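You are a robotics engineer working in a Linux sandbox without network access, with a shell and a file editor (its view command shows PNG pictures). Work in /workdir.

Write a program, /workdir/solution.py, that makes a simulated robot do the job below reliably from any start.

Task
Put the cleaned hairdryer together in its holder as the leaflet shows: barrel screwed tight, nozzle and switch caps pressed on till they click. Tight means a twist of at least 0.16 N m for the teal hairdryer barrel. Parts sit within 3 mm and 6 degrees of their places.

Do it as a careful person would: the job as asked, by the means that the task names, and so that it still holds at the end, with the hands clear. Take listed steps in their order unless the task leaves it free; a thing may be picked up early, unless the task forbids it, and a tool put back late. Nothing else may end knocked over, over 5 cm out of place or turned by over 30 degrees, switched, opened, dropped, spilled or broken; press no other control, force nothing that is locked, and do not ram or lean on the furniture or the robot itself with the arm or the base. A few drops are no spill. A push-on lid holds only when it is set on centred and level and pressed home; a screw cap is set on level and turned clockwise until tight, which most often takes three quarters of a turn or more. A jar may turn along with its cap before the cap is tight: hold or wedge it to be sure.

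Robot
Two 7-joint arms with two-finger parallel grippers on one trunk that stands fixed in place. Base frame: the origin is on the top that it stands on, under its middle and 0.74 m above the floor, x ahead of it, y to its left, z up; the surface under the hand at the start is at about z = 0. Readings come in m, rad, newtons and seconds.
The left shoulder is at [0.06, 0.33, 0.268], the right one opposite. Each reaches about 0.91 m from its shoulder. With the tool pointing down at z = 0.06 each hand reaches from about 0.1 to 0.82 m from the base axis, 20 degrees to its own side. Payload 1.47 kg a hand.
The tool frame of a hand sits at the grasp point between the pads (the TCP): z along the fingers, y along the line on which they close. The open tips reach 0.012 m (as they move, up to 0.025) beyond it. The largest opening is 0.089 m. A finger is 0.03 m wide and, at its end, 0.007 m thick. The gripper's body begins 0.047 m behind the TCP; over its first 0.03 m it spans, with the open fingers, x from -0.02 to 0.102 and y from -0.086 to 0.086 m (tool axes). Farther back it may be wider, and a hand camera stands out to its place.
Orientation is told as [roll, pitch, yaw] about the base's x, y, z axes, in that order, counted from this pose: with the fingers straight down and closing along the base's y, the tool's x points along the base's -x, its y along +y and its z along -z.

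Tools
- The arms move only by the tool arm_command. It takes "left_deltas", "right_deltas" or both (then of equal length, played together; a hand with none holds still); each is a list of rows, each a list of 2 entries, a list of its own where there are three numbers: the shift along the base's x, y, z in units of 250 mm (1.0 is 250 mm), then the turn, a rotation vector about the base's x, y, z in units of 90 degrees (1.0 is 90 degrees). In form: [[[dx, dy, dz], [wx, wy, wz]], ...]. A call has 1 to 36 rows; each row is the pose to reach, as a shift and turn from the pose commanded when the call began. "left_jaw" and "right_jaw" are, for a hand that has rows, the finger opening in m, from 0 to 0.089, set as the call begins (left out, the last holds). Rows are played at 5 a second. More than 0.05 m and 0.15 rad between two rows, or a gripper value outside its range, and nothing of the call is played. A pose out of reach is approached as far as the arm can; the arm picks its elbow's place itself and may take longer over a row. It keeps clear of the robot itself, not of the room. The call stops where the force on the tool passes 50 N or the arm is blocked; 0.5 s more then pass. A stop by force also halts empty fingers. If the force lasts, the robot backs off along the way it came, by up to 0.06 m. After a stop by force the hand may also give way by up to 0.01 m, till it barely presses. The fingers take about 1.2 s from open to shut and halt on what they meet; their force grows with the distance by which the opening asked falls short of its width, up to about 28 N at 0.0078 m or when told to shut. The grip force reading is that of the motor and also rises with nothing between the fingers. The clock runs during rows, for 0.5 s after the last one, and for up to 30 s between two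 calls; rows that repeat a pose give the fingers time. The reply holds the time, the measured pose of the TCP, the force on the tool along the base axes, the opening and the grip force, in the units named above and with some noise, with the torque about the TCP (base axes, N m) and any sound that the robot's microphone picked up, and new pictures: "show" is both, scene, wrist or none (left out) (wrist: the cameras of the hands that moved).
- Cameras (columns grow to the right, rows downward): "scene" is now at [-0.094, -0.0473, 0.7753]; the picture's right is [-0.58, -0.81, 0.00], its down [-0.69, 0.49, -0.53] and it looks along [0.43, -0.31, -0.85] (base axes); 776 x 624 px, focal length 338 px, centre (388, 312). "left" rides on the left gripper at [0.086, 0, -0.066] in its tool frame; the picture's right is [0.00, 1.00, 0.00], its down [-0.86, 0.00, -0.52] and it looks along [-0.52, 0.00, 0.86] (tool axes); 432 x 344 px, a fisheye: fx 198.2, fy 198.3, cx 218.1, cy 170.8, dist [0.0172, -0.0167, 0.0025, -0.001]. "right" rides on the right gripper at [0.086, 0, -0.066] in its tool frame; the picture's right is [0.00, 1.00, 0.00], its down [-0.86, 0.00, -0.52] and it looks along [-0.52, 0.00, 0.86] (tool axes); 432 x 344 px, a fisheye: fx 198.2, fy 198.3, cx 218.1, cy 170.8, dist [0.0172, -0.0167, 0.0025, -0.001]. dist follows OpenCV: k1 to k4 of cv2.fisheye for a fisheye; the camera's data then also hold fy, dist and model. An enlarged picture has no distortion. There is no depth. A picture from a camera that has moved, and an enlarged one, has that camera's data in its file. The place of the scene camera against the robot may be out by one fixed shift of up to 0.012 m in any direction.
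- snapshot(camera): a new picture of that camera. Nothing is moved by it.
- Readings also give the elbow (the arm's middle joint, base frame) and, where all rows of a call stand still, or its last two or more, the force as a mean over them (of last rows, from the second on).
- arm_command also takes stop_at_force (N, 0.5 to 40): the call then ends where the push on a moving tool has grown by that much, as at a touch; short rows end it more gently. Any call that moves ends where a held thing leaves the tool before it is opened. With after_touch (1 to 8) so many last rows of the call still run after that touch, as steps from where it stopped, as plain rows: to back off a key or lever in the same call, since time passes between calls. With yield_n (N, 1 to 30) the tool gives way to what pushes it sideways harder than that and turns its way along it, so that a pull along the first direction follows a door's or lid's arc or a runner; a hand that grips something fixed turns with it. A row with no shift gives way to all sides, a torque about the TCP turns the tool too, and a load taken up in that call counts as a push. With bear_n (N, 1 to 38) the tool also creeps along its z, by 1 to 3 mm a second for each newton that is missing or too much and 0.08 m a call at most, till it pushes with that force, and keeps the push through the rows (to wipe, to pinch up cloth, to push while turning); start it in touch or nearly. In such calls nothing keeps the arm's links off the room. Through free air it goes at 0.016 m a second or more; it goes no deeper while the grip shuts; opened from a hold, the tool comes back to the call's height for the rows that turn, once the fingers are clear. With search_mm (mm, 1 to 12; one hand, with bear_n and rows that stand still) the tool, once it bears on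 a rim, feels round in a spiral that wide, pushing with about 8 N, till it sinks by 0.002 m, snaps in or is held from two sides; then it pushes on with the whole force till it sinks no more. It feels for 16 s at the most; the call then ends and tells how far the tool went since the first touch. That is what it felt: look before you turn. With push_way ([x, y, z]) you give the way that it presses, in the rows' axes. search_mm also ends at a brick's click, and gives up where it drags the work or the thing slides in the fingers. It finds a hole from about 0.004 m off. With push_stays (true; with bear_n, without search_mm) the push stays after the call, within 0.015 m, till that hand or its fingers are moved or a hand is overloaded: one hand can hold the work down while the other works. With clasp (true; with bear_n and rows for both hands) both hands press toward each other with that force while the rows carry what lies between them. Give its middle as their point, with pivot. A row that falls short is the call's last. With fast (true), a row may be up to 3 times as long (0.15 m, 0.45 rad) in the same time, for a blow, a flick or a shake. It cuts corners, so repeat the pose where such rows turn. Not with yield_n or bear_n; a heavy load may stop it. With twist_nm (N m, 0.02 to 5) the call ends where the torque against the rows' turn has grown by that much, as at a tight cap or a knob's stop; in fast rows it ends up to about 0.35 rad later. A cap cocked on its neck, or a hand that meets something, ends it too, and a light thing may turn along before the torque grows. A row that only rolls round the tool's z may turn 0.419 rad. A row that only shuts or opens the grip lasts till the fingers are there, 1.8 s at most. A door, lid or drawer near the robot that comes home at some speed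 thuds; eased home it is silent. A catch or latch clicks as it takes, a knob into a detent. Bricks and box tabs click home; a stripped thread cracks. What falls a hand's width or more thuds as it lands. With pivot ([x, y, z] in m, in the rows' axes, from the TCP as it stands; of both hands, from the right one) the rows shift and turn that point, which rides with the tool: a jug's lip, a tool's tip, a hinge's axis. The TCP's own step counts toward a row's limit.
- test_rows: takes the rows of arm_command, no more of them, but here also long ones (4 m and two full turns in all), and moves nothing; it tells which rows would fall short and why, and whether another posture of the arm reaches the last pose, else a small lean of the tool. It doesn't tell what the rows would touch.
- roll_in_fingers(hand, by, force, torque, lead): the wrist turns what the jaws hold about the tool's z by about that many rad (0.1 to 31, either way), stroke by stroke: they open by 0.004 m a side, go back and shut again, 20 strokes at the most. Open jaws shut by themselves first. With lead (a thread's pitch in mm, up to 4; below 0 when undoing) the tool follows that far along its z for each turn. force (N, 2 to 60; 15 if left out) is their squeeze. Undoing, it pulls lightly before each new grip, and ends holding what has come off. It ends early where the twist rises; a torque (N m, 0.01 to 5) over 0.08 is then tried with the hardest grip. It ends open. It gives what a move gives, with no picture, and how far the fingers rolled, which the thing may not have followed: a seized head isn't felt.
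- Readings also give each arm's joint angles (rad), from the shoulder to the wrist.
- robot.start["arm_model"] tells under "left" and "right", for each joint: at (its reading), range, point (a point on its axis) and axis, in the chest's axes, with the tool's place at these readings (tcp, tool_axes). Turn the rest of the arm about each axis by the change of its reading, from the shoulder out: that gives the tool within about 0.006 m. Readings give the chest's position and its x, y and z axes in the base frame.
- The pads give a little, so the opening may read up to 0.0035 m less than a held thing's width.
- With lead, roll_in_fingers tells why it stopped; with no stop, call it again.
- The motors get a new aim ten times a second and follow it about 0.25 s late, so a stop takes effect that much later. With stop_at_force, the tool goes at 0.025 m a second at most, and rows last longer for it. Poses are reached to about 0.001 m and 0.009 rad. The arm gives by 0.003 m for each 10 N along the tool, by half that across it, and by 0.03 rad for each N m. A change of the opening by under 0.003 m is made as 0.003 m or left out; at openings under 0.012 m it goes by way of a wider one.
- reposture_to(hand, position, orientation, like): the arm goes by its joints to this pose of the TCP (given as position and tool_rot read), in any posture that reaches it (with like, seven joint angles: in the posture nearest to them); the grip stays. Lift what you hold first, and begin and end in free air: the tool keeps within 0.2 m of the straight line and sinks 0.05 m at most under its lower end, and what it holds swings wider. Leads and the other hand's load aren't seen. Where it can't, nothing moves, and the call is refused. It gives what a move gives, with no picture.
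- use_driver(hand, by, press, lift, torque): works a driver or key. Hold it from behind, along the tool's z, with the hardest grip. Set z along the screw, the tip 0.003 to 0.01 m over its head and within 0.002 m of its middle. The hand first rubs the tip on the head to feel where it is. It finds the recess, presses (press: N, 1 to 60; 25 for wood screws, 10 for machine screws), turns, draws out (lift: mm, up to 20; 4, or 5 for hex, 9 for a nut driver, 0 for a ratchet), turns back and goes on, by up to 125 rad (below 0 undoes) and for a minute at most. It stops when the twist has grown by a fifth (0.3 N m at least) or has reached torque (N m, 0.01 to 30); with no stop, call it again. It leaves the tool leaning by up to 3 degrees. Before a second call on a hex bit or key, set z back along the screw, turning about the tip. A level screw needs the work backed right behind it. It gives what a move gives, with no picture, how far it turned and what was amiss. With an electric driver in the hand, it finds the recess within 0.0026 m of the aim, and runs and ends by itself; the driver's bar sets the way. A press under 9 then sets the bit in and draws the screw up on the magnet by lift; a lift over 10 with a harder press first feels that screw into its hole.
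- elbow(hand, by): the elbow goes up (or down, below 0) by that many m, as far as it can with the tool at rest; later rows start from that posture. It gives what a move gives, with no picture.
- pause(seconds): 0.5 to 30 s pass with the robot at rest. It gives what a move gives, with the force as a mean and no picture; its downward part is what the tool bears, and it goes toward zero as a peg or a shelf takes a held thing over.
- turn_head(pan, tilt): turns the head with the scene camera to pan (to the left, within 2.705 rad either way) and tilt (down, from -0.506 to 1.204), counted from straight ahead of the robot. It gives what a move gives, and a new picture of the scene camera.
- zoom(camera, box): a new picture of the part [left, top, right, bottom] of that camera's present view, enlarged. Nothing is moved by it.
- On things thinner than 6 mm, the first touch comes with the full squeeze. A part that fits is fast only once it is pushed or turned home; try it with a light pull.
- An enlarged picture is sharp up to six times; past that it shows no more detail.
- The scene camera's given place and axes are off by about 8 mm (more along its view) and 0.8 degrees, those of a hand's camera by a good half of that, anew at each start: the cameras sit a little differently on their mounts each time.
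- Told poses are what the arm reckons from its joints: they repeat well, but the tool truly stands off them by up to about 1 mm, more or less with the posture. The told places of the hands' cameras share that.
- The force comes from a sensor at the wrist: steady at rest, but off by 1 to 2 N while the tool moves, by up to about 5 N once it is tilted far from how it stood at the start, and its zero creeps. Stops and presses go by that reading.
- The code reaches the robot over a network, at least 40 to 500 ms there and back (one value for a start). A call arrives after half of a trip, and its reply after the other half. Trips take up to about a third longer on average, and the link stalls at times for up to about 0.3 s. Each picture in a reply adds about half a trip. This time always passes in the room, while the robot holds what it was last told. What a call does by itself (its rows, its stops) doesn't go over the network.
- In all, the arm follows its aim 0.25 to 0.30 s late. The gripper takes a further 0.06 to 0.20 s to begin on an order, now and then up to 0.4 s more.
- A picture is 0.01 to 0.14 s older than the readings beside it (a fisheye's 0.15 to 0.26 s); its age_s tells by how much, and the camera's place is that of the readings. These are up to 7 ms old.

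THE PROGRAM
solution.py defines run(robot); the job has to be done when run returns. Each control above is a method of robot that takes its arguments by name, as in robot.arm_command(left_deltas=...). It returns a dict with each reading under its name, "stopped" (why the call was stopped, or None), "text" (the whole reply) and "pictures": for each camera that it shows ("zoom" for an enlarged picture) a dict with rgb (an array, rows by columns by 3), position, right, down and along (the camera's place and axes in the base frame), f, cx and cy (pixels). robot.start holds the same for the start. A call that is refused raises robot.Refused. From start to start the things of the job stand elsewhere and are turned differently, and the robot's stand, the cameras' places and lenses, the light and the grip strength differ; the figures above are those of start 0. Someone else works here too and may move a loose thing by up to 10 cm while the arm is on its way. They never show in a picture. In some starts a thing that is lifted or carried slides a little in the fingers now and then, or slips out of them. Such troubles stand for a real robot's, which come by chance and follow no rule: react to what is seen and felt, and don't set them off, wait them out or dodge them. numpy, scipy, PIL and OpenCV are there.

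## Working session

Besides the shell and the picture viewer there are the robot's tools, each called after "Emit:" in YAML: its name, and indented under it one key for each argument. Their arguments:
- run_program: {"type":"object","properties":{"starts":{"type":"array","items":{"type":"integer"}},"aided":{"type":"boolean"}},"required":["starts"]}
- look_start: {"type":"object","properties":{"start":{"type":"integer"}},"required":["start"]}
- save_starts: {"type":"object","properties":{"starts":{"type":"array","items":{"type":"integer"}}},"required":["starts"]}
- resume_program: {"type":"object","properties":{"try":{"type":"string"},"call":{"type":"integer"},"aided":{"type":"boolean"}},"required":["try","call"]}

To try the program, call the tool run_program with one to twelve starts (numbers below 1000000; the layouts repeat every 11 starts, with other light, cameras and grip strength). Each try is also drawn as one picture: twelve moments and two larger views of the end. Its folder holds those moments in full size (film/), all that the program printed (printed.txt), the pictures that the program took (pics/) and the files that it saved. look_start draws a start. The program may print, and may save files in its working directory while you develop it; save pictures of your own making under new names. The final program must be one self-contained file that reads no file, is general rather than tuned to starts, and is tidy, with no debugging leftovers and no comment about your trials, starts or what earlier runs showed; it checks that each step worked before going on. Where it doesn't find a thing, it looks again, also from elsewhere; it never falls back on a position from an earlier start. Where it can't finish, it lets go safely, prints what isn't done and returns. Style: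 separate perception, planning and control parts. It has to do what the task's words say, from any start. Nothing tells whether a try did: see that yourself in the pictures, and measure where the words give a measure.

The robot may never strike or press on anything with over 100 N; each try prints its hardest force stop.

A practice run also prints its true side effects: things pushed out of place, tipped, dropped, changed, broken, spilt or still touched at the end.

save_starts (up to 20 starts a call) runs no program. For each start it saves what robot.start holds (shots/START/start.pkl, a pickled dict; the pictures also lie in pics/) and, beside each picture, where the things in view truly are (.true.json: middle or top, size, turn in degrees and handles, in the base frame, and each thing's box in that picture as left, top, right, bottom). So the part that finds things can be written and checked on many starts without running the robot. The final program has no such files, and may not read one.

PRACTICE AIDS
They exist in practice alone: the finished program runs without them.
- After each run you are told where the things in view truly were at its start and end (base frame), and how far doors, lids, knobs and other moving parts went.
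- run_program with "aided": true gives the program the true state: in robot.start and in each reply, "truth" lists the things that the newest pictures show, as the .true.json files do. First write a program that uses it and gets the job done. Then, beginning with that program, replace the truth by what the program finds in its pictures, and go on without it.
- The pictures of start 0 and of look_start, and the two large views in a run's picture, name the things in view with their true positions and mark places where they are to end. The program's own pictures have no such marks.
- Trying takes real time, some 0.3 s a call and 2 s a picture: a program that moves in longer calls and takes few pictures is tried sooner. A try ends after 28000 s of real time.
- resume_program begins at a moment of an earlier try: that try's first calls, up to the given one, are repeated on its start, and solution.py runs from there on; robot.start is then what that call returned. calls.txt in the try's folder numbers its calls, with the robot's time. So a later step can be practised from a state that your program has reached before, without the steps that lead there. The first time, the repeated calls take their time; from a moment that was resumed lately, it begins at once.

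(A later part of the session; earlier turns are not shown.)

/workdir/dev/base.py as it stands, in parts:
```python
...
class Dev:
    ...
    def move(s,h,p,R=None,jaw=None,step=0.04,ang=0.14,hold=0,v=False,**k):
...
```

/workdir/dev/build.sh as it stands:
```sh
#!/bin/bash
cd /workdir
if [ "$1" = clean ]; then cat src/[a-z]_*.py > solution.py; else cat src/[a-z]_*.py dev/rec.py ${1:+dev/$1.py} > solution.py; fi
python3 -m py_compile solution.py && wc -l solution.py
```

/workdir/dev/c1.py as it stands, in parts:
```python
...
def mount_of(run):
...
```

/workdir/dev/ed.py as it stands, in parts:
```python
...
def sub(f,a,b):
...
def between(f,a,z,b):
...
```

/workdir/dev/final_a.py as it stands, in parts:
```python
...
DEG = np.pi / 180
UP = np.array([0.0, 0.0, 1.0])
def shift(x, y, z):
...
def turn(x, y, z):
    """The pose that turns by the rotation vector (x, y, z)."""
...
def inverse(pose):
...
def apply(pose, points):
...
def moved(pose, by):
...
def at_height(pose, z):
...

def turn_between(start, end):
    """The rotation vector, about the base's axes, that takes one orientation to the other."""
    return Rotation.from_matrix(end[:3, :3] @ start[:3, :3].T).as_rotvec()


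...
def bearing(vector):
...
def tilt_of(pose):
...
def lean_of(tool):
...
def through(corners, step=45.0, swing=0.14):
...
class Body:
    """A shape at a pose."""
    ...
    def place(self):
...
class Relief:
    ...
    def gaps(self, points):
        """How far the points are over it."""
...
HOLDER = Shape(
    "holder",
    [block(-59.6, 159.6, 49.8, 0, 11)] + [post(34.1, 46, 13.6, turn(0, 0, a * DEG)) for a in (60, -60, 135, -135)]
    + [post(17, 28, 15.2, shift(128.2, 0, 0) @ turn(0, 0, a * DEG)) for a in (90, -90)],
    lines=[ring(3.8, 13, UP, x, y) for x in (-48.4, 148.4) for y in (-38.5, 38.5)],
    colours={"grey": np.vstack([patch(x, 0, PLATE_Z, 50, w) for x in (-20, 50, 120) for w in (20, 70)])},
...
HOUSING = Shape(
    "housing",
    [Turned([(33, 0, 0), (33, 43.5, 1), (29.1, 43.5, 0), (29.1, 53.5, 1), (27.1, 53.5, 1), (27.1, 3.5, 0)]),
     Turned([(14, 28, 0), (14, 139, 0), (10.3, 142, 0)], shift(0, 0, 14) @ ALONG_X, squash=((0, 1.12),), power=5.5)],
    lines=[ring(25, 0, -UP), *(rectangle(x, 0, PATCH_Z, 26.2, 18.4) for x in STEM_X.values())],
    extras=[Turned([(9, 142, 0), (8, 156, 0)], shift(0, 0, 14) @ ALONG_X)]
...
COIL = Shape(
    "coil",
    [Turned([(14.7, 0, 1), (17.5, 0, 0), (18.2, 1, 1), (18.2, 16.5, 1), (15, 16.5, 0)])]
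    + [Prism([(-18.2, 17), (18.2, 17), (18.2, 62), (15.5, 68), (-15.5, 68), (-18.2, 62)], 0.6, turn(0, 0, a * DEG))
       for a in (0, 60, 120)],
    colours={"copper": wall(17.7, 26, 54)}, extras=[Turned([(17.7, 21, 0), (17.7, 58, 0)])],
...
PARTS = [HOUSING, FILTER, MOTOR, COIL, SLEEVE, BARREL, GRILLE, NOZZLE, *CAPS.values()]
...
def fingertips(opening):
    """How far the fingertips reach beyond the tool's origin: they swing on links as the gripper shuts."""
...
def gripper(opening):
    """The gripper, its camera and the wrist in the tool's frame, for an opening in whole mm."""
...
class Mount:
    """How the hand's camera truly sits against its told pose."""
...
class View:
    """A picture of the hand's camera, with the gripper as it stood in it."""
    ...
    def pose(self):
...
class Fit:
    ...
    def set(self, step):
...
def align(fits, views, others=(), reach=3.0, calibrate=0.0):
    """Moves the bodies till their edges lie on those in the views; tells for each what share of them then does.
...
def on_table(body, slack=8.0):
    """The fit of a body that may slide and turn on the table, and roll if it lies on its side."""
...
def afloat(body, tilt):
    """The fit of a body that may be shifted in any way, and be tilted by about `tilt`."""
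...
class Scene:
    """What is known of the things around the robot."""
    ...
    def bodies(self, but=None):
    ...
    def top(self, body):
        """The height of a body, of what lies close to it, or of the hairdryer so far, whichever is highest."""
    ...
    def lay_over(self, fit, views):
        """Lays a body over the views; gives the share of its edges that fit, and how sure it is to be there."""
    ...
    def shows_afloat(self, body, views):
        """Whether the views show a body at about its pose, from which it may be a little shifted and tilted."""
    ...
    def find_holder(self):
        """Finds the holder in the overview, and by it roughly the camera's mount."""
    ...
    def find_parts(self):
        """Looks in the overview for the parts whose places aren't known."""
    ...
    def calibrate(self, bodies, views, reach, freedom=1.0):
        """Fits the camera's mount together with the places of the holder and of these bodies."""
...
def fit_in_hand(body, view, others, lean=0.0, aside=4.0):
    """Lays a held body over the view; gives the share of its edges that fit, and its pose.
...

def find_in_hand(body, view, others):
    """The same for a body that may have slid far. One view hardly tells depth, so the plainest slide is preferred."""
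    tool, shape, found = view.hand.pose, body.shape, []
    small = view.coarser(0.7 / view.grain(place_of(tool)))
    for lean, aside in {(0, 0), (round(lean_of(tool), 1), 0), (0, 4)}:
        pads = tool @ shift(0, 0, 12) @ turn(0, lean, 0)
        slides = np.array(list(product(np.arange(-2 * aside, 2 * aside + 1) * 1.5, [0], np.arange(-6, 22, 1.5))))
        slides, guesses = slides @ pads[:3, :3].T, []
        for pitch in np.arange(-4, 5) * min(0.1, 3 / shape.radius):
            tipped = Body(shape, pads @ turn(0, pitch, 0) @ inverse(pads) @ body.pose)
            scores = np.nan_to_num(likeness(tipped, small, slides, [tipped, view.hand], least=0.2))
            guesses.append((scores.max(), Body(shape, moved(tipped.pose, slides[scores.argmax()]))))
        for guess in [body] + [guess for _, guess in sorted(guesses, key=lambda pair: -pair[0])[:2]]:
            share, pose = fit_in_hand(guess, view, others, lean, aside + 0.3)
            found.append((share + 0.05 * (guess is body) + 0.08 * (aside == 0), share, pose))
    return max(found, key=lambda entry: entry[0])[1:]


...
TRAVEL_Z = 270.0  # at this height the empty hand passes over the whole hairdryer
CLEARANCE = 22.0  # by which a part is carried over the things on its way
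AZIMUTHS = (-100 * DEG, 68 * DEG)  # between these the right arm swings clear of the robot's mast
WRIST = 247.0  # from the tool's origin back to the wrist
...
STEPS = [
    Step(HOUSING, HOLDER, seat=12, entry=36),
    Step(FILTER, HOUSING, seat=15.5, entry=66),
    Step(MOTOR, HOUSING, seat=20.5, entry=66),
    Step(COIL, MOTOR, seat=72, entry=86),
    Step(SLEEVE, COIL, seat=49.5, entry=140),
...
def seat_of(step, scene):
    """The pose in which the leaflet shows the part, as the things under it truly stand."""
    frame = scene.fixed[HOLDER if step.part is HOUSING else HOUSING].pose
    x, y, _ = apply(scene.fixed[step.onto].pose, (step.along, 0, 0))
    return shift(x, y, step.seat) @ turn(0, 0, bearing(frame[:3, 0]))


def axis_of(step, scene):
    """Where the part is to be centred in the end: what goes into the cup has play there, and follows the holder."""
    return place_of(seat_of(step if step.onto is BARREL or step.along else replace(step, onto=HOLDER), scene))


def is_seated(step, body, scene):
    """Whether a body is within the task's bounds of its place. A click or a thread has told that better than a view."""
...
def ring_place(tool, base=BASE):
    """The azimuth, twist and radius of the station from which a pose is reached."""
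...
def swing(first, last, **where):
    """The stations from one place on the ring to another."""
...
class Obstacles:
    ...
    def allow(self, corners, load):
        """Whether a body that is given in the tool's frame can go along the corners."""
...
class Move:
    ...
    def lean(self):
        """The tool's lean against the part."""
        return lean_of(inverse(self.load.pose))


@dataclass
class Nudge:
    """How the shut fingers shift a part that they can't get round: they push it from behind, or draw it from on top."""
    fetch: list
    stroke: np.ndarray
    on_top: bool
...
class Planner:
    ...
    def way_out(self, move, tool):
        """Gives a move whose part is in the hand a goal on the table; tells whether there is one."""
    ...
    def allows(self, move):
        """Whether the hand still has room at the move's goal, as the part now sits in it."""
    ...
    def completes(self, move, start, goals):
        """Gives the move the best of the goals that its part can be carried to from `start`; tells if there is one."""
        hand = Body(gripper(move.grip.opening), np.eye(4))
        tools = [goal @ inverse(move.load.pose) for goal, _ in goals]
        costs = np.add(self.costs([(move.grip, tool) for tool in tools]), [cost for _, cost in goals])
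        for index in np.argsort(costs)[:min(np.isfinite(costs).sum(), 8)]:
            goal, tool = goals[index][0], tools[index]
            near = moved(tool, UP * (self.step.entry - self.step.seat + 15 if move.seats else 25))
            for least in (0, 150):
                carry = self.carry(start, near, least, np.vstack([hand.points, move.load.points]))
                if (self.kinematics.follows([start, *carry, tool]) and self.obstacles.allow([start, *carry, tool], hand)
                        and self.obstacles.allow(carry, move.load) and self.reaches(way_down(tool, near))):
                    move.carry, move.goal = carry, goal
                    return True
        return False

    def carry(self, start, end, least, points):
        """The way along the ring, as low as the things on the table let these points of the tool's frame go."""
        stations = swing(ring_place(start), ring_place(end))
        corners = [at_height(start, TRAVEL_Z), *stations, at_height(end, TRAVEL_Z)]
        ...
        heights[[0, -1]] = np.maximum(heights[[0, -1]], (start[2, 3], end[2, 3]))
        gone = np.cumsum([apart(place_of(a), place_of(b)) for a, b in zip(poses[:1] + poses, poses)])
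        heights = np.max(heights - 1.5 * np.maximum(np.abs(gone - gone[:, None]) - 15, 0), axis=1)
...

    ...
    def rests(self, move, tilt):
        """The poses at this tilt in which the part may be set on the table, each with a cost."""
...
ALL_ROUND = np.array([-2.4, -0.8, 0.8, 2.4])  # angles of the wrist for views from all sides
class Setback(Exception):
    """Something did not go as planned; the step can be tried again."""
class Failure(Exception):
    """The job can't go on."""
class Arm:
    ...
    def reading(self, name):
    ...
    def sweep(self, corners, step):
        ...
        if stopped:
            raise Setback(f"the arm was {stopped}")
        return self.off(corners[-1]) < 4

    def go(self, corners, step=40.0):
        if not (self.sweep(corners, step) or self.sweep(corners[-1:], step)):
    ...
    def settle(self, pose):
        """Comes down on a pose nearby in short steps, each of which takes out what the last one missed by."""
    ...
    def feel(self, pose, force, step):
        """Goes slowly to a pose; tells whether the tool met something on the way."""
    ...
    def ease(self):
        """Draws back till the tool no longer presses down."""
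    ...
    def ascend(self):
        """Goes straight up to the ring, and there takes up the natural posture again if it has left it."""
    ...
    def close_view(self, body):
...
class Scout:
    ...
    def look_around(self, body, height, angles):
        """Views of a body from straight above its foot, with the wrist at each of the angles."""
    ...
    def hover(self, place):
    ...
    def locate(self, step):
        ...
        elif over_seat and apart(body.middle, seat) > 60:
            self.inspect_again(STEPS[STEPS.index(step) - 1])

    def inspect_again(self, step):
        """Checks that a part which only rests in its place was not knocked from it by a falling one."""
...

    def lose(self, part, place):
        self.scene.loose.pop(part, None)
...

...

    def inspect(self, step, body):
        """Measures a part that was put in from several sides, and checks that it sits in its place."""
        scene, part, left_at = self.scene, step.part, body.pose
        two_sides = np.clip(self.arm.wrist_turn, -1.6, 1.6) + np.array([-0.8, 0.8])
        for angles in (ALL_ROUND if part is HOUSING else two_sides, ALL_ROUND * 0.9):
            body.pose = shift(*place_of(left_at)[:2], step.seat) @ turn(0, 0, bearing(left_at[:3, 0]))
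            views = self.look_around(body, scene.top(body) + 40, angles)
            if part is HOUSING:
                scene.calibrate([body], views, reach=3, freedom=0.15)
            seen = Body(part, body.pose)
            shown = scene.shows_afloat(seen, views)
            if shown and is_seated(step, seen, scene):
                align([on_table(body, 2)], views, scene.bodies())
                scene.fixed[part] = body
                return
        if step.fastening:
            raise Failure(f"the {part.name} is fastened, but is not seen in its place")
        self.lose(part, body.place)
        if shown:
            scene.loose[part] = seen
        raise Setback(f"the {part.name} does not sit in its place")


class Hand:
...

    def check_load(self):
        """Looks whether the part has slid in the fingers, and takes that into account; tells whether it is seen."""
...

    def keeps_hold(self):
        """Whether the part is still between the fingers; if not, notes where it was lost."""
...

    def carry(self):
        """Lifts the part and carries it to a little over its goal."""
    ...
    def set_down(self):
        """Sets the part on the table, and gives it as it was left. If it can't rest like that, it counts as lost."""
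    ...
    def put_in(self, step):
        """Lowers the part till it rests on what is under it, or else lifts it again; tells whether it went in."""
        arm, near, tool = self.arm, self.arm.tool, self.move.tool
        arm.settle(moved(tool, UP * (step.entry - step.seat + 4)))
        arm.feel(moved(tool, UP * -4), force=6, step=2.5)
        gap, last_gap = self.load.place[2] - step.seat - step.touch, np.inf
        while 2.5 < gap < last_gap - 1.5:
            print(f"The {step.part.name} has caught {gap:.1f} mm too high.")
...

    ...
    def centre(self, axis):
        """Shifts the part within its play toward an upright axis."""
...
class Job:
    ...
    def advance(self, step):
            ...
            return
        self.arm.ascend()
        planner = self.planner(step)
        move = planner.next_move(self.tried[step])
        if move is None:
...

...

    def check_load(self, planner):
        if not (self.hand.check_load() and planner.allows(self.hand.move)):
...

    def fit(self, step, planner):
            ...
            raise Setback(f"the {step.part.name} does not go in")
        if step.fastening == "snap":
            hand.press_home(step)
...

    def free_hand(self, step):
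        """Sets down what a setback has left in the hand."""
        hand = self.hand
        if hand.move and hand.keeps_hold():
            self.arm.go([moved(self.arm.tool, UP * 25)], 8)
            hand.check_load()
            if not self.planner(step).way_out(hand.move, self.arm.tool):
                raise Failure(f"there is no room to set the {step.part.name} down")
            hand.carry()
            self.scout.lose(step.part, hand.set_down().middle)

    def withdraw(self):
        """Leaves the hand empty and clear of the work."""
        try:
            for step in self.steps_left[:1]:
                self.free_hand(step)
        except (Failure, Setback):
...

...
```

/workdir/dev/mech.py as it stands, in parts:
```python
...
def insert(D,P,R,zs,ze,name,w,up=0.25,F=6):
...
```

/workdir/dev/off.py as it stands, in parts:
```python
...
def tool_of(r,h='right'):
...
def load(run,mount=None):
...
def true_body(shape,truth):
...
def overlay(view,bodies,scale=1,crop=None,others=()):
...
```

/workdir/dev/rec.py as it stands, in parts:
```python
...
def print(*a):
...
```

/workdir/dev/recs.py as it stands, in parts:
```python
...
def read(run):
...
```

```bash
cd /workdir; cat dev/off.py | head -50; ls runs/033_start104/pics | sort -n | tail -8; cat runs/033_start104/pics/$(ls runs/033_start104/pics | sort -n | grep json | tail -1); cat > /tmp/a.py <<'E'
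import json,glob,os,numpy as np
np.set_printoptions(precision=1,suppress=True)
F=sorted(glob.glob('/workdir/runs/033_start104/pics/*.json'),key=lambda f:int(os.path.basename(f).split('_')[0]))
for f in F[3:]:
    j=json.load(open(f)); p=np.array(j['position'])*1000; r,d,a=(np.array(j[k]) for k in('right','down','along'))
    z=-0.52*d+0.86*a; x=-0.86*d-0.52*a; z/=np.linalg.norm(z); x/=np.linalg.norm(x)
    t=p-86*x+66*z
    if abs(t[0]-335)<25 and -420<t[1]<-270 and t[2]<230: print(os.path.basename(f),t,'heading %.1f'%np.degrees(np.arctan2(r[1],r[0])+np.pi/2),'z',z)
E
python3 /tmp/a.py | tail -62
```

```text
# offline helpers: loads the src parts and recorded runs
import glob,pickle,sys,time,os
_src=''.join(open(f).read() for f in sorted(glob.glob('/workdir/src/[a-z]_*.py')))
_d='/tmp/lib%d'%os.getpid(); os.makedirs(_d,exist_ok=True); open(_d+'/sol_lib.py','w').write(_src); sys.path.insert(0,_d)
from sol_lib import *
from view import sheet
from recs import read
np.set_printoptions(precision=2,suppress=True,linewidth=170)
def tool_of(r,h='right'):
    T=np.eye(4); T[:3,:3]=Rotation.from_euler('xyz',r[h+'_tool_rot']).as_matrix(); return shift(*np.array(r[h+'_position'])*1000)@T@turn(0,np.pi,0)
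def load(run,mount=None):
    L=read(run); mount=mount or Mount(); V={}; truth={}
    for i,(n,a,r) in enumerate(L):
        if not isinstance(r,dict): continue
        if 'right_position' in r: hand=Body(gripper(round(r['right_grip_width']*1000)),tool_of(r))
        for t in r.get('truth') or []: truth.setdefault(t['name'],t)
        for k,p in (r.get('pictures') or {}).items():
            if i and k!='scene' and a.get('camera')!='scene': V[i]=View(p,mount,hand); V[i].truth=r.get('truth'); V[i].name=str(i)
    return L,V,truth
def load_old(run,mount,w=89):
    V={}
    for l in pickle.load(open(f'/workdir/runs/{run}/log.pkl','rb')):
        if l.get('pose') is None: continue
        T=shift(*l['pose'][0]*1000); T[:3,:3]=l['pose'][1]; v=View(l['pic'],mount,Body(gripper(w),T)); v.name=l['name']; v.truth=l.get('truth'); V[l['name']]=v
    return V
def true_body(shape,truth):
    truth=list(truth.values()) if isinstance(truth,dict) else truth
    key=shape.name.replace(' cap',' switch cap'); t=[t for t in truth if key in t['name']]
    if not t: return None
    t=t[0]; c=np.array(t['centre'])*1000; T=shift(*c)@turn(0,0,t['yaw']*DEG)
    T=T@shift(-62 if shape is HOUSING else 0,0,-t['size'][2]*500)
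    if abs(T[2,3])<1.2: T[2,3]=0
    b=Body(shape,T); b.tilt=t['tilt']; b.centre=c; return b
def overlay(view,bodies,scale=1,crop=None,others=()):
    im=cv2.resize(view.rgb,None,fx=scale,fy=scale,interpolation=cv2.INTER_CUBIC); us=[]
    for b in bodies:
        p,w=outline(b,view.eye,[b,view.hand,*others]); u=(view.project(p)+0.5)*scale-0.5; us.append(u)
        for a in u:
            if np.abs(a).max()<1e4: cv2.circle(im,(int(a[0]*16),int(a[1]*16)),14,(0,255,0),-1,cv2.LINE_AA,4)
    if crop:
        c=np.vstack(us); c=((c.min(0)+c.max(0))/2).astype(int); im=cv2.getRectSubPix(im,(crop,crop),(float(c[0]),float(c[1])))
    return im
import json
def load_pics(run,mount,w=lambda i:89):
    d=glob.glob(f'/workdir/runs/{run}*')[0]; V={}; s=pickle.load(open('/workdir/shots/1/start.pkl','rb')); cam=inverse(tool_of(s))@View(s['pictures']['right'],mount,None).told
    for f in sorted(glob.glob(d+'/pics/*.png')):
        i=int(os.path.basename(f)[:3])
        if i and 'scene' not in f:
            p=json.load(open(f[:-4]+'.json')); p['rgb']=cv2.imread(f)[...,::-1].copy(); v=View(p,mount,None); v.hand=Body(gripper(w(i)),v.told@inverse(cam)); v.name=str(i); V[i]=v
    return V
1136_zoom.json
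1136_zoom.png
1138_zoom.json
1138_zoom.png
1140_zoom.json
1140_zoom.png
1142_zoom.json
1142_zoom.png
{"position": [0.3275, -0.3015, 0.3137], "right": [0.9994, 0.0347, -0.0046], "down": [0.0322, -0.8564, 0.5153], "along": [0.014, -0.5151, -0.8571], "f": 1106.7, "cx": 201.7, "cy": 473.1, "age_s": 0.216}057_zoom.json [ 334.  -290.4  139.8] heading 138.5 z [ 0.  0. -1.]
059_zoom.json [ 334.6 -290.5  139.3] heading 61.3 z [-0.  0. -1.]
062_zoom.json [ 334.7 -291.2  140.2] heading -38.7 z [-0.  0. -1.]
064_zoom.json [ 333.7 -291.2  139.5] heading 217.8 z [ 0.  0. -1.]
110_zoom.json [ 334.4 -341.4   81.4] heading 90.1 z [-0.  -0.3 -1. ]
126_zoom.json [ 335.1 -291.9  105.5] heading 152.8 z [ 0.  0. -1.]
128_zoom.json [ 335.9 -291.7  105. ] heading 68.2 z [ 0. -0. -1.]
131_zoom.json [ 335.9 -292.5  106.1] heading -32.7 z [ 0.  0. -1.]
133_zoom.json [ 335.2 -292.1  105.5] heading 225.4 z [-0.  0. -1.]
151_zoom.json [ 334.7 -289.   116.5] heading 11.2 z [-0.  0. -1.]
163_zoom.json [ 334.8 -290.   104.7] heading 56.0 z [ 0.  0. -1.]
165_zoom.json [ 334.9 -290.5  105.1] heading -31.2 z [-0. -0. -1.]
182_zoom.json [ 335.9 -289.2  154.4] heading 11.0 z [-0.  0. -1.]
196_zoom.json [ 334.9 -290.7  124.1] heading 57.3 z [ 0. -0. -1.]
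198_zoom.json [ 335.1 -291.1  124.1] heading -28.8 z [ 0. -0. -1.]
257_zoom.json [ 335.4 -290.8  161.3] heading 26.0 z [-0.  0. -1.]
268_zoom.json [ 334.8 -290.1  180.4] heading 71.6 z [ 0. -0. -1.]
270_zoom.json [ 335.1 -290.1  180.3] heading -14.3 z [ 0. -0. -1.]
300_zoom.json [ 334.7 -290.3  180.3] heading -34.4 z [-0. -0. -1.]
302_zoom.json [ 334.7 -289.8  180.2] heading 51.3 z [-0.  0. -1.]
384_zoom.json [ 335.1 -289.4  200.1] heading 158.9 z [-0. -0. -1.]
386_zoom.json [ 335.6 -289.2  200.3] heading 69.2 z [-0. -0. -1.]
402_zoom.json [ 336.1 -289.1  206.6] heading 11.0 z [-0.  0. -1.]
412_zoom.json [ 335.8 -288.5  209.7] heading 57.4 z [-0. -0. -1.]
414_zoom.json [ 335.6 -289.   208.8] heading -28.3 z [ 0. -0. -1.]
432_zoom.json [ 335.7 -288.6  215.8] heading 56.4 z [-0.  0. -1.]
468_zoom.json [ 335.4 -354.4   96.2] heading -33.9 z [-0.4  0.2 -0.9]
503_zoom.json [ 334.  -388.8   96.7] heading -18.6 z [-0.4  0.1 -0.9]
513_zoom.json [ 342.2 -393.1   96.1] heading -18.1 z [-0.4  0.1 -0.9]
528_zoom.json [ 335.1 -386.9   95.9] heading -18.7 z [-0.4  0.1 -0.9]
759_zoom.json [ 334.  -388.9   96.4] heading -18.5 z [-0.4  0.1 -0.9]
767_zoom.json [ 339.1 -391.8   95.8] heading -18.9 z [-0.4  0.1 -0.9]
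775_zoom.json [ 342.1 -390.5   95.2] heading -18.9 z [-0.5  0.2 -0.9]
786_zoom.json [ 341.9 -390.8   99.2] heading -18.9 z [-0.5  0.2 -0.9]
835_zoom.json [ 334.3 -388.9   96.4] heading -18.7 z [-0.4  0.1 -0.9]
852_zoom.json [ 333.3 -391.1   96.6] heading -18.4 z [-0.4  0.1 -0.9]
903_zoom.json [ 333.5 -389.3   96.5] heading -19.0 z [-0.4  0.1 -0.9]
921_zoom.json [ 333.  -390.3   97.3] heading -18.7 z [-0.4  0.1 -0.9]
972_zoom.json [ 334.5 -389.2   96.8] heading -18.7 z [-0.4  0.1 -0.9]
980_zoom.json [ 328.6 -387.1   96. ] heading -18.8 z [-0.4  0.1 -0.9]
988_zoom.json [ 328.9 -387.1   96.2] heading -18.8 z [-0.4  0.1 -0.9]
997_zoom.json [ 328.5 -387.6  121.7] heading -19.1 z [-0.4  0.1 -0.9]
1048_zoom.json [ 333.4 -389.5   96.6] heading -18.8 z [-0.4  0.1 -0.9]
1064_zoom.json [ 334.  -390.8   95.5] heading -18.6 z [-0.4  0.1 -0.9]
1115_zoom.json [ 334.4 -388.8   96.8] heading -18.4 z [-0.4  0.1 -0.9]
```

```bash
cd /workdir/dev; cat > h1.py <<'E'
from off import *
m=Mount(); d=glob.glob('/workdir/runs/033_start104')[0]
s=pickle.load(open('/workdir/shots/1/start.pkl','rb')); 
p0=json.load(open(d+'/pics/000_right.json')); V={}
cam=inverse(tool_of(s))@View(s['pictures']['right'],m,None).told
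for f in sorted(glob.glob(d+'/pics/*_zoom.png')):
    i=int(os.path.basename(f).split('_')[0])
    if i<140:
        p=json.load(open(f[:-4]+'.json')); p['rgb']=cv2.imread(f)[...,::-1].copy(); v=View(p,m,None); v.hand=Body(gripper(89 if i<70 else 48),v.told@inverse(cam)); V[i]=v
print(sorted(V))
sc=Scene(); sc.overview=[V[i] for i in sorted(V) if i<56]; print(sc.find_holder())
close=[V[i] for i in (57,59,62,64)]
sc.calibrate([],sc.overview+close,reach=8); sc.find_parts(); sc.calibrate(sc.loose.values(),sc.overview+close,reach=3)
H=sc.fixed[HOLDER]; print(H.place,bearing(H.pose[:3,0])/DEG); sc.loose.pop(HOUSING)
vs=[V[i] for i in (126,128,131,133)]; e0=m.error.copy(); h0=H.pose.copy(); ims=[]
for yaw in (-98,-96,-94,-92,-90,-88,-86):
    m.error=e0.copy(); H.pose=h0.copy()
    b=Body(HOUSING,shift(335.1,-291.9,12)@turn(0,0,yaw*DEG)); sc.calibrate([b],vs,reach=3,freedom=0.15)
    seen=Body(HOUSING,b.pose); r=sc.lay_over(afloat(seen,0.04),vs); y1=bearing(b.pose[:3,0])/DEG
    s2=align([on_table(b,2)],vs,sc.bodies())
    print(yaw,'%.1f'%y1,b.place,'%.1f'%(bearing(b.pose[:3,0])/DEG),np.round(r,2),s2,'afloat',seen.place,'%.1f'%(tilt_of(seen.pose)/DEG))
    if yaw in(-96,-90): ims.append(np.hstack([overlay(v,[b]) for v in vs]))
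cv2.imwrite('/workdir/pics/v.png',np.vstack(ims)[...,::-1])
E
python3 h1.py 2>&1 | tail -20 | cut -c1-250
```

```text
[6, 8, 11, 13, 16, 18, 21, 23, 27, 30, 34, 37, 41, 44, 48, 57, 59, 62, 64, 72, 74, 79, 81, 85, 97, 99, 104, 106, 110, 126, 128, 131, 133]
True
[ 334.86 -290.44    0.  ] -90.01783306569449
-98 -96.9 [ 335.29 -289.27   12.  ] -96.3 [0.74 0.35] [0.75] afloat [ 335.38 -289.22   12.14] 0.1
-96 -95.8 [ 335.31 -289.26   12.  ] -95.8 [0.77 0.35] [0.74] afloat [ 335.38 -289.24   12.11] 0.1
-94 -93.8 [ 335.31 -289.26   12.  ] -93.7 [0.89 0.63] [0.79] afloat [ 335.31 -289.26   12.1 ] 0.0
-92 -90.1 [ 335.28 -289.27   12.  ] -90.0 [0.88 0.62] [0.89] afloat [ 335.27 -289.23   12.1 ] 0.0
-90 -90.0 [ 335.27 -289.28   12.  ] -89.9 [0.88 0.62] [0.88] afloat [ 335.26 -289.24   12.11] 0.0
-88 -88.5 [ 335.29 -289.26   12.  ] -89.9 [0.88 0.62] [0.88] afloat [ 335.28 -289.22   12.11] 0.0
-86 -87.2 [ 335.29 -289.28   12.  ] -88.2 [0.88 0.61] [0.8] afloat [ 335.29 -289.21   12.12] 0.0
```

```bash
cd /workdir; cp -r src src_033; grep -h "laid housing 4 " runs/0{26,27,28,29,3}*/dev.txt | awk '{print $(NF-2),$NF,$(NF-4)}' | sort | tr '\n' ';' | cut -c1-1200; echo; cat > dev/sp.py <<'E'
import pickle,sys,glob,re,numpy as np
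for d in sorted(glob.glob('/workdir/runs/03[0-9]*')+glob.glob('/workdir/runs/02[6-9]*')):
    try: L=pickle.load(open(d+'/rec.pkl','rb')); txt=open(d+'/dev.txt').read()
    except Exception: continue
    def yaw(i):
        while not(isinstance(L[i][2],dict) and 'right_position' in L[i][2]): i-=1
        return np.degrees(L[i][2]['right_tool_rot'])
    def truth(i,name):
        for t in L[i][2].get('truth') or []:
            if all(w in t['name'] for w in name.split()): return t
    for m in re.finditer(r'^(\d+) in hand (nozzle|red cap|blue cap) share (\S+) change \[(.*?)\] \[(.*?)\]',txt,re.M):
        i=int(m[1]); name=m[2]; j=i-1; w=np.fromstring(m[5],sep=' ')
        while j>0 and not(L[j][0]=='zoom' and L[j-1][0]=='arm_command' and L[j-1][1].get('right_jaw')==0): j-=1
        a,b=truth(j,name),truth(i,name)
        if np.linalg.norm(w)>2.5 and '034' not in d: print(d[-11:],i,name,m[3],w.round(1),'true spin %.1f'%((b['yaw']-yaw(i)[2]-a['yaw']+yaw(j)[2]+180)%360-180),'tilt',a['tilt'],b['tilt'])
E
python3 dev/sp.py 2>&1 | tail -20; cat dev/p1.py | head -40; cat dev/ed.py
```

```text
0.29 0.04 16;0.30 0.01 27;0.30 0.03 22;0.30 0.03 24;0.30 0.04 29;0.31 0.03 20;0.31 0.03 26;0.31 0.03 30;0.31 0.04 30;0.31 0.05 10;0.31 0.05 19;0.31 0.05 28;0.31 0.05 6;0.32 0.01 13;0.32 0.03 16;0.32 0.03 16;0.32 0.03 7;0.32 0.04 15;0.32 0.04 33;0.32 0.05 23;0.32 0.05 33;0.32 0.06 11;0.32 0.06 5;0.32 0.06 7;0.32 0.08 6;0.33 0.03 12;0.33 0.03 12;0.33 0.04 22;0.33 0.05 10;0.33 0.05 24;0.33 0.05 26;0.33 0.05 6;0.33 0.06 5;0.33 0.07 10;0.33 0.07 10;0.33 0.08 7;0.33 0.08 8;0.33 0.09 6;0.33 0.10 9;0.34 0.00 2;0.34 0.01 14;0.34 0.02 24;0.34 0.03 11;0.34 0.03 13;0.34 0.04 22;0.34 0.05 10;0.34 0.05 22;0.34 0.05 31;0.34 0.06 24;0.34 0.07 14;0.34 0.07 22;0.34 0.07 22;0.34 0.08 11;0.35 0.00 2;0.35 0.01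 1;0.35 0.02 12;0.35 0.05 24;0.35 0.08 23;0.36 0.00 1;0.36 0.00 1;0.36 0.01 1;0.36 0.02 1;0.36 0.04 21;0.36 0.05 13;0.36 0.05 15;0.36 0.05 17;0.36 0.05 20;0.36 0.06 16;0.36 0.06 19;0.36 0.06 23;0.37 0.02 1;0.37 0.03 3;0.37 0.05 23;0.37 0.07 24;0.38 0.01 2;0.38 0.03 31;0.38 0.03 31;0.38 0.04 31;0.38 0.05 31;0.38 0.05 31;0.38 0.05 31;0.39 0.03 30;0.39 0.04 31;0.39 0.04 31;0.39 0.04 31;0.39 0.04 31;0.39 0.04 32;0.39 0.05 10;0.39 0.05 31;0.39 0.05 31;0.39 0.05 32;0.39 0.06 24;0.39 0.06 25;0.39 0.07 28

026_start21 461 blue cap 0.94 [ 0.  -4.5 -0. ] true spin -0.1 tilt 0 1
029_start50 665 red cap 0.81 [ -0.  -17.3   0. ] true spin 3.3 tilt 98 97
029_start50 691 red cap 0.83 [ -0.  -22.9   0. ] true spin -0.5 tilt 98 98
029_start50 736 red cap 0.92 [-0.  10.2 -0. ] true spin 1.6 tilt 90 90
029_start51 521 nozzle 0.41 [-0.2 15.6  1.4] true spin -20.2 tilt 118 117
029_start51 554 nozzle 0.74 [ 3.6 -0.1 -1.2] true spin -0.1 tilt 118 118
031_start59 1357 nozzle 0.81 [ 3.6 -0.3  2. ] true spin 0.5 tilt 118 118
031_start60 652 red cap 0.94 [-0.  -5.5  0. ] true spin -0.3 tilt 0 1
032_start64 394 red cap 1.00 [ 0.  -4.7 -0. ] true spin 0.9 tilt 0 0
032_start65 359 red cap 0.94 [-0.  -4.2  0. ] true spin -0.5 tilt 0 0
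032_start66 379 nozzle 0.61 [-0.1  0.2  2.9] true spin 0.4 tilt 0 0
032_start67 340 nozzle 0.78 [ 0.1 -0.5  4. ] true spin -3.7 tilt 0 0
032_start68 329 nozzle 0.93 [ 1.6 -0.1  3.6] true spin 0.1 tilt 0 0
# offline planner check on the true layouts
from off import *
import json,glob
CUPS={0:(335,-290),1:(335,-90),2:(335,-190),3:(335,-340),4:(335,-290),5:(335,-290),9:(285,-440),6:(335,-390),8:(335,-240),10:(335,-190),7:(335,-290)}
HEAD={}
def rest_pose(p,rest,h,c): return shift(c[0],c[1],0)@turn(0,0,h)@resting(p,rest,(0,0)).pose
def layout(i):
    T={}
    for f in glob.glob(f'/workdir/shots/{i}/pics/*.true.json'):
        d=json.load(open(f)); d=d if isinstance(d,list) else d.get('things',d)
        for t in d: T[t['name']]=t
    return T
def scene_of(i):
    T=layout(i); sc=Scene(); sc.bare=lambda p,r: True
    for p in PARTS:
        b=true_body(p,T)
        if b is None: print('missing',p.name); continue
        if b.tilt>30:
            b.pose=rest_pose(p,(95.6,0),HEAD.get(i,[t for n,t in T.items() if 'barrel' in n][0]['yaw'])*DEG,b.centre)
        sc.loose[p]=b
    return sc,T
def leaflet(i): return np.array([(CUPS[i][0]+154+0.57*z,CUPS[i][1]+{1:-7,3:29,7:0}.get(i,-30)+y,z) for y in range(-215,216,10) for z in range(0,280,7)],float)
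def P(T): return '%s h%.0f l%.0f tw%.0f'%(place_of(T).round(),heading_of(T)/DEG,lean_of(T)/DEG,ring_place(T)[1]/DEG)
if __name__=='__main__':
  for i in map(int,sys.argv[1:]):
    sc,T=scene_of(i)
    if i not in CUPS: print(i,{n:t['centre'] for n,t in T.items()}); continue
    sc.fixed[HOLDER]=Body(HOLDER,shift(*CUPS[i],0)@turn(0,0,-np.pi/2))
    sc.boards=leaflet(i)
    K=Kinematics(pickle.load(open(f'/workdir/shots/{i}/start.pkl','rb')))
    for st in STEPS:
        for n in range(4):
            t=time.time(); m=Planner(sc,st,K,lambda w:True).next_move([])
            if not m: print(i,st.part.name,'NONE',sc.loose[st.part].middle,'%.1fs'%(time.time()-t)); break
            print(i,st.part.name,P(m.fetch[-1]),'->',P(m.tool),m.seats,'top %.0f'%max(p[2,3] for p in m.carry),len(m.carry),'%.1fs'%(time.time()-t))
            if m.seats: break
            sc.loose[st.part]=Body(st.part,m.goal)
        del sc.loose[st.part]; sc.fixed[st.part]=Body(st.part,m.goal if m and m.seats else seat_of(st,sc))
import glob
def sub(f,a,b):
    f=glob.glob(f'/workdir/src/{f}_*.py')[0] if len(f)==1 else f
    s=open(f).read(); assert s.count(a)==1,(f,a[:70],s.count(a)); open(f,'w').write(s.replace(a,b))
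def between(f,a,z,b):
    "replaces from the start of a up to (not including) z"
    f=glob.glob(f'/workdir/src/{f}_*.py')[0] if len(f)==1 else f
    s=open(f).read(); assert s.count(a)==1,(f,a[:70],s.count(a)); i=s.index(a); j=s.index(z,i+1) if z else len(s); open(f,'w').write(s[:i]+b+s[j:])
```

```bash
cd /workdir/dev; ls ../src_033 | wc -l; diff -r ../src ../src_033 && echo same; grep -h -B1 " seated housing True" ../runs/0{26,27,28,29,3}*/dev.txt | grep laid | awk '{print $(NF-2)"/"$NF}' | sort | tr '\n' ' '; echo; grep -h -B1 " seated housing False" ../runs/0{26,27,28,29,3}*/dev.txt | cut -c1-120 | head; python3 p1.py 0 1 2 3 4 5 6 7 8 9 10 > /tmp/p1_old.txt 2>&1; wc -l /tmp/p1_old.txt; grep -c False /tmp/p1_old.txt; grep NONE /tmp/p1_old.txt
```

```text
9
same
0.78/0.75 0.80/0.67 0.83/0.57 0.83/0.65 0.83/0.67 0.84/0.59 0.84/0.61 0.84/0.65 0.85/0.56 0.85/0.61 0.85/0.65 0.85/0.66 0.86/0.63 0.86/0.65 0.86/0.73 0.87/0.61 0.87/0.70 0.87/0.72 0.88/0.61 0.89/0.64 0.89/0.64 0.89/0.67 0.89/0.67 0.89/0.67 0.89/0.70 0.90/0.62 0.90/0.63 0.90/0.65 0.90/0.67 0.90/0.69 0.90/0.69 0.91/0.68 0.91/0.70 0.91/0.71 0.92/0.65 0.92/0.67 0.92/0.70 0.92/0.70 0.92/0.72 0.93/0.68 0.93/0.70 0.93/0.71 
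101 PERCHED housing (array([ 189.4, -583.5,   26.8]), 0)
101 seated housing False [-105.7   -82.99  -12.  ] tilt 0.0
--
117 PERCHED housing (array([  73.5, -139.6,   26.8]), 0)
117 seated housing False [-279.84   91.48  -12.  ] tilt 0.0
--
187 PERCHED housing (array([ 337.4, -366.8,   48.5]), 53)
187 seated housing False [-23.81 -16.57  24.32] tilt 52.9
--
223 PERCHED housing (array([ 341.6, -405.3,   48. ]), 43)
132 /tmp/p1_old.txt
22
```

```bash
cd /workdir/dev; cat > /tmp/e1.py <<'E'
import sys; sys.path.insert(0,'/workdir/dev')
from ed import *
sub('e','CLEARANCE = 22.0  # by which a part is carried over the things on its way\n','')
sub('e','''        return lean_of(inverse(self.load.pose))

''','''        return lean_of(inverse(self.load.pose))

    @property
    def clearance(self):
        """By how much the part is carried over things: it may slide down till only its very top is held."""
        return float(np.clip(fingertips(self.grip.width) - self.load.points[:, 2].min() + 6, 22, 55))

''')
sub('e','''            near = moved(tool, UP * (self.step.entry - self.step.seat + 15 if move.seats else 25))
''','''            near = moved(tool, UP * (move.clearance + (self.step.entry - self.step.seat) * move.seats))
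''')
sub('e','''                carry = self.carry(start, near, least, np.vstack([hand.points, move.load.points]))
''','''                carry = self.carry(move, start, near, least)
''')
between('e','    def carry(self, start, end, least, points):','        gone = np.cumsum','''    def carry(self, move, start, end, least):
        """The way along the ring, no lower than `least`, and else as low as the things on the table allow."""
        stations = swing(ring_place(start), ring_place(end))
        corners = [at_height(start, TRAVEL_Z), *stations, at_height(end, TRAVEL_Z)]
        poses, relief = corners[:1] + through(corners, step=25), self.obstacles.relief
        points = np.vstack([gripper(move.grip.opening).points, move.load.points])
        heights = TRAVEL_Z + move.clearance - np.array([relief.gaps(apply(pose, points)).min() for pose in poses])
        heights[[0, -1]] = np.maximum(heights[[0, -1]], (start[2, 3], end[2, 3]))
''')
sub('d','def find_in_hand(body, view, others):\n    """The same for a body that may have slid far. One view hardly tells depth, so the plainest slide is preferred."""',
 'def find_in_hand(body, view, others, far):\n    """The same for a body that may have slid `far`. One view hardly tells depth, so the plainest slide is preferred."""')
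sub('d','np.arange(-6, 22, 1.5)','np.arange(-6, far, 1.5)')
sub('f','''            raise Setback(f"the arm was {stopped}")
''','''            raise Setback(f"the arm was {stopped}")
        if np.linalg.norm(self.reading("contact_force")) > 14:
            raise Setback("the hand has run into something")
''')
between('h','    def check_load(self):','    def keeps_hold','''    def measure_slide(self):
        """Looks how the part now sits in the fingers, and takes that into account.

        Tells how far it has slid, 1 being as much as still lets it be aimed well; infinite if it is not found there.
        """
        arm, load, shape = self.arm, self.move.load, self.move.load.shape
        expected = Body(shape, arm.tool @ self.sight)
        share, pose = find_in_hand(expected, arm.close_view(expected), self.scene.bodies(), self.move.clearance)
        if share < 0.45 or abs(arm.opening - self.move.grip.width) > 5:
            return np.inf
        shifted = np.linalg.norm(apply(pose, shape.middle) - expected.middle)
        tipped = np.linalg.norm(turn_between(expected.pose, pose)) / DEG
        if shifted > 1.5 or tipped > max(2.5, 1.5 / shape.radius / DEG):
            print(f"The {shape.name} has slid by {shifted:.1f} mm and {tipped:.0f} degrees in the fingers.")
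            sight = inverse(arm.tool) @ pose
            load.pose, self.sight = sight @ inverse(self.sight) @ load.pose, sight
        return max(shifted / 7, tipped / (2.5 if shape.period > 3 else 9))

''')
between('h','        arm.settle(moved(tool, UP * (step.entry','        while 2.5 < gap','''        depth = step.entry - step.seat
        if not arm.feel(moved(tool, UP * (depth + 12)), force=5, step=5):
            arm.settle(moved(tool, UP * (depth + 4)))
            arm.feel(moved(tool, UP * -4), force=6, step=2.5)
        gap, last_gap = self.load.place[2] - step.seat - step.touch, depth - step.touch + 5
''')
between('i','    def check_load(self, planner):','        if step.fastening == "snap"','''    def check_load(self, planner, most_slide=np.inf):
        if not (self.hand.measure_slide() < most_slide and planner.allows(self.hand.move)):
            raise Setback(f"the {planner.step.part.name} no longer sits well in the fingers")

    def fit(self, step, planner):
        """Puts in the part that the hand holds over its seat, fastens it, and looks at it.

        A part that has slid far is rather taken anew, unless it does so time and again.
        """
        hand, self.arm.heard = self.hand, ""
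        for _ in range(3):
            self.check_load(planner, most_slide=1 + len(self.tried[step]) // 4)
            if hand.put_in(step):
                break
        else:
            raise Setback(f"the {step.part.name} does not go in")
''')
between('i','    def free_hand(self, step):','    def withdraw','''    def free_hand(self, step):
        """Sets down what a setback has left in the hand, and checks the work that it may have touched."""
        hand = self.hand
        if hand.move and hand.keeps_hold():
            was_to_go_in = hand.move.seats
            self.arm.ease()
            self.arm.go([moved(self.arm.tool, UP * 25)], 8)
            hand.measure_slide()
            if not self.planner(step).way_out(hand.move, self.arm.tool):
                raise Failure(f"there is no room to set the {step.part.name} down")
            hand.carry()
            self.scout.lose(step.part, hand.set_down().middle)
            if was_to_go_in:
                self.scout.check_work(step)

''')
sub('i','''        self.arm.ascend()
        planner = self.planner(step)
''','''        if step.along and not self.tried[step]:
            self.scout.check_work(step)
        self.arm.ascend()
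        planner = self.planner(step)
''')
sub('g','self.inspect_again(STEPS[STEPS.index(step) - 1])','self.check_work(step)')
between('g','    def inspect_again(self, step):','    def lose(','''    def check_work(self, step):
        """Measures again what a step builds on: the housing, which has play, and the last part, if it only rests."""
        for done in dict.fromkeys([STEPS[0], STEPS[STEPS.index(step) - 1]]):
            if done.part in self.scene.fixed and not done.fastening:
                self.hover(self.scene.fixed[done.part].place)
                self.inspect(done, self.scene.fixed.pop(done.part))

''')
between('g','    def inspect(self, step, body):','        self.lose(part, body.place)','''    def inspect(self, step, body):
        """Measures a part that was put in from several sides, and checks that it sits in its place."""
        scene, part, left_at = self.scene, step.part, body.place
        facing = (scene.fixed[HOLDER] if part is HOUSING else body).pose
        built_on = any(later.part in scene.fixed for later in STEPS[STEPS.index(step) + 1:])
        two_sides = np.clip(self.arm.wrist_turn, -1.6, 1.6) + np.array([-0.8, 0.8])
        for angles in (ALL_ROUND if part is HOUSING else two_sides, ALL_ROUND * 0.9):
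            body.pose = upright(left_at, step.seat, facing)
            views = self.look_around(body, scene.top(body) + 40, angles)
            if part is HOUSING and not built_on:
                scene.calibrate([body], views, reach=3, freedom=0.15)
            seen = Body(part, body.pose)
            shown = scene.shows_afloat(seen, views)
            if shown and is_seated(step, seen, scene):
                body.pose = upright(body.place, step.seat, seen.pose)
                align([on_table(body, 2)], views, scene.bodies())
                scene.fixed[part] = body
                return
        if step.fastening or built_on:
            raise Failure(f"the {part.name} is not seen in its place, and can't be taken off again")
''')
sub('a','''def turn_between(start, end):''','''def upright(place, z, facing):
    """The upright pose over a place, at the height z, that faces as the pose `facing` does."""
    return shift(*place[:2], z) @ turn(0, 0, bearing(facing[:3, 0]))


def turn_between(start, end):''')
between('e','    x, y, _ = apply(scene.fixed[step.onto].pose','\n\n\ndef axis_of','''    return upright(apply(scene.fixed[step.onto].pose, (step.along, 0, 0)), step.seat, frame)''')
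E
python3 /tmp/e1.py && cd /workdir && dev/build.sh && python3 dev/lint.py; awk 'length>120' src/*; cd dev; python3 p1.py 0 1 2 3 4 5 6 7 8 9 10 > /tmp/p1_new.txt 2>&1; wc -l /tmp/p1_new.txt; grep -c False /tmp/p1_new.txt; grep NONE /tmp/p1_new.txt; diff <(sed 's/ top.*//' /tmp/p1_old.txt) <(sed 's/ top.*//' /tmp/p1_new.txt) | cut -c1-150; grep -o "top [0-9]*" /tmp/p1_new.txt | sort | uniq -c | sort -k3 -n | tail -4
```

```text
2213 solution.py
used once: []
132 /tmp/p1_new.txt
22
      2 top 265
      1 top 266
      1 top 268
     11 top 274
```

```bash
cd /workdir/dev; cat > h2.py <<'E'
# in-hand regression with the wide range; free-air force readings
from c1 import *
from multiprocessing import Pool
SH={p.name:p for p in PARTS}
def one(d):
    run=os.path.basename(d); out=[]
    try: L,V,T=load(run,mount_of(run))
    except Exception as e: return []
    F=[(np.linalg.norm(r['right_contact_force']),i) for i,(n,a,r) in enumerate(L) if n=='arm_command' and isinstance(r,dict) and set(a)=={'right_deltas'} and len(a['right_deltas'])>3]
    out.append(('F',run,max(F)))
    for m in re.finditer(r'^(\d+) in hand (.+?) share (\S+)',open(d+'/dev.txt').read(),re.M):
        i=int(m[1]); sh=SH[m[2]]; j=i-1
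        while j>0 and not(L[j][0]=='zoom' and L[j-1][0]=='arm_command' and L[j-1][1].get('right_jaw')==0 and (j-1 not in V) and j-2 in V): j-=1
        if j<=0: continue
        a,b=true_body(sh,V[j].truth),true_body(sh,V[i].truth)
        if a is None or b is None or a.tilt>2: continue
        a.pose=at_height(a.pose,a.centre[2]-(sh.height/2))
        if sh is COIL: pass
        align([on_table(a,2)],[V[j-2],V[j]],[],reach=2)
        sight=inverse(V[j].hand.pose)@fit_in_hand(a,V[j],[])[1]
        e=Body(sh,V[i].hand.pose@sight); w=V[j].hand.shape
        tip=fingertips(L[j-1][2]['right_grip_width']*1000); far=np.clip(tip-apply(sight,sh.points)[:,2].min()+6,22,55)
        s,p=find_in_hand(e,V[i],[],far)
        ch=apply(inverse(V[i].hand.pose),b.centre)-apply(inverse(V[j].hand.pose),a.centre)
        out.append((run[-11:],i,sh.name,round(s,2),ch,(apply(p,sh.middle)-e.middle)@V[i].hand.pose[:3,:3],turn_between(e.pose,p)@V[i].hand.pose[:3,:3]/DEG,far))
    return out
if __name__=='__main__':
    np.set_printoptions(precision=0)
    R=[r for o in Pool(4).map(one,sorted(glob.glob('/workdir/runs/03[24]*')+glob.glob('/workdir/runs/02[67]*')+glob.glob('/workdir/runs/031*'))) for r in o]
    print([(r[1][-2:],round(r[2][0],1)) for r in R if r[0]=='F']); R=[r for r in R if r[0]!='F']; print(len(R))
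    for r in R:
        if r[3]<0.6 or np.linalg.norm(r[4])>2.5 or np.linalg.norm(r[5])>1.5 or np.linalg.norm(r[6])>2.5: print(*r[:4],'true',r[4],'est',r[5],r[6],'far %.0f'%r[7])
E
nproc; timeout 560 python3 h2.py 2>&1 | tail -50 | cut -c1-600
```

```text
2
[('16', np.float64(1.7)), ('17', np.float64(1.5)), ('19', np.float64(1.7)), ('21', np.float64(4.3)), ('18', np.float64(2.3)), ('31', np.float64(3.4)), ('33', np.float64(3.9)), ('35', np.float64(1.5)), ('36', np.float64(3.1)), ('37', np.float64(3.1)), ('58', np.float64(1.8)), ('59', np.float64(1.8)), ('60', np.float64(1.9)), ('61', np.float64(2.5)), ('62', np.float64(1.5)), ('63', np.float64(1.6)), ('64', np.float64(1.5)), ('65', np.float64(2.3)), ('66', np.float64(2.2)), ('67', np.float64(1.7)), ('68', np.float64(1.8)), ('69', np.float64(2.1)), ('04', np.float64(48.3))]
235
026_start16 68 housing 0.87 true [-0.  1.  2.] est [ 2. -1. -2.] [2. 1. 1.] far 43
026_start16 89 housing 0.8 true [-0. -1.  1.] est [ 0. -4. -0.] [1. 0. 4.] far 55
026_start16 150 motor 0.97 true [-0. -1.  5.] est [-0.  0.  4.] [ 0. -0. -0.] far 22
026_start16 208 sleeve 0.82 true [ 0. -0.  5.] est [-0. -0.  5.] [ 0. -0.  0.] far 41
026_start16 401 red cap 0.91 true [-1. -0.  2.] est [1. 0. 2.] [-0.  1.  0.] far 22
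027_start33 199 motor 0.87 true [0. 0. 5.] est [0. 0. 6.] [-0.  0. -0.] far 22
027_start33 401 nozzle 0.76 true [-1.  0.  0.] est [ 0. -0.  0.] [-0. -0.  4.] far 55
027_start37 137 housing 0.85 true [-1. -1.  4.] est [ 1. -0.  3.] [-0. -0. -0.] far 50
031_start58 662 nozzle 0.88 true [ 0. -1.  1.] est [-0.  0. -0.] [-1. -0. -3.] far 55
031_start59 844 sleeve 0.84 true [ 0. -1.  6.] est [ 0. -0.  6.] [-0. -1.  0.] far 39
031_start61 471 coil 0.53 true [ 1.  0. -0.] est [0. 0. 0.] [-0.  0. -0.] far 38
032_start67 320 nozzle 0.87 true [ 0.  0. -1.] est [ 0. -0. -0.] [1. 0. 3.] far 55
032_start67 340 nozzle 0.85 true [ 2. -1.  0.] est [1. 0. 0.] [ 0. -0.  3.] far 55
032_start68 329 nozzle 0.93 true [ 0. -0.  0.] est [ 0.  0. -0.] [ 2. -0.  4.] far 55
34_start104 89 housing 0.62 true [-0. -1.  8.] est [-0.  4. 11.] [-1.  3. -4.] far 55
34_start104 212 sleeve 0.89 true [-1. -1. 30.] est [-1. -0. 30.] [0. 0. 0.] far 40
34_start104 226 sleeve 0.38 true [ 2.  3. 28.] est [ 2. -0. 27.] [0. 5. 0.] far 40
34_start104 239 sleeve 0.37 true [ 1. -4. 24.] est [ 2. -0. 23.] [0. 4. 0.] far 40
34_start104 440 nozzle 0.53 true [11. -2. 26.] est [ 1. -0. 38.] [ 0. -4. -4.] far 55
34_start104 445 nozzle 0.36 true [34. -4. 47.] est [ 4. -0. 55.] [-1. 17. -4.] far 55
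34_start104 450 nozzle 0.32 true [35. -4. 47.] est [-3.  0.  7.] [ 0. 14. -0.] far 55
34_start104 455 nozzle 0.38 true [36. -4. 45.] est [-4.  0.  9.] [ 1. 20.  4.] far 55
34_start104 460 nozzle 0.36 true [36. -4. 46.] est [-4.  0.  7.] [-1. 19. -4.] far 55
34_start104 465 nozzle 0.45 true [39. -1. 45.] est [-17.  -0.  18.] [-0. 17.  0.] far 55
34_start104 471 nozzle 0.41 true [37. -2. 46.] est [-15.   0.  11.] [ 1. 20.  4.] far 55
```

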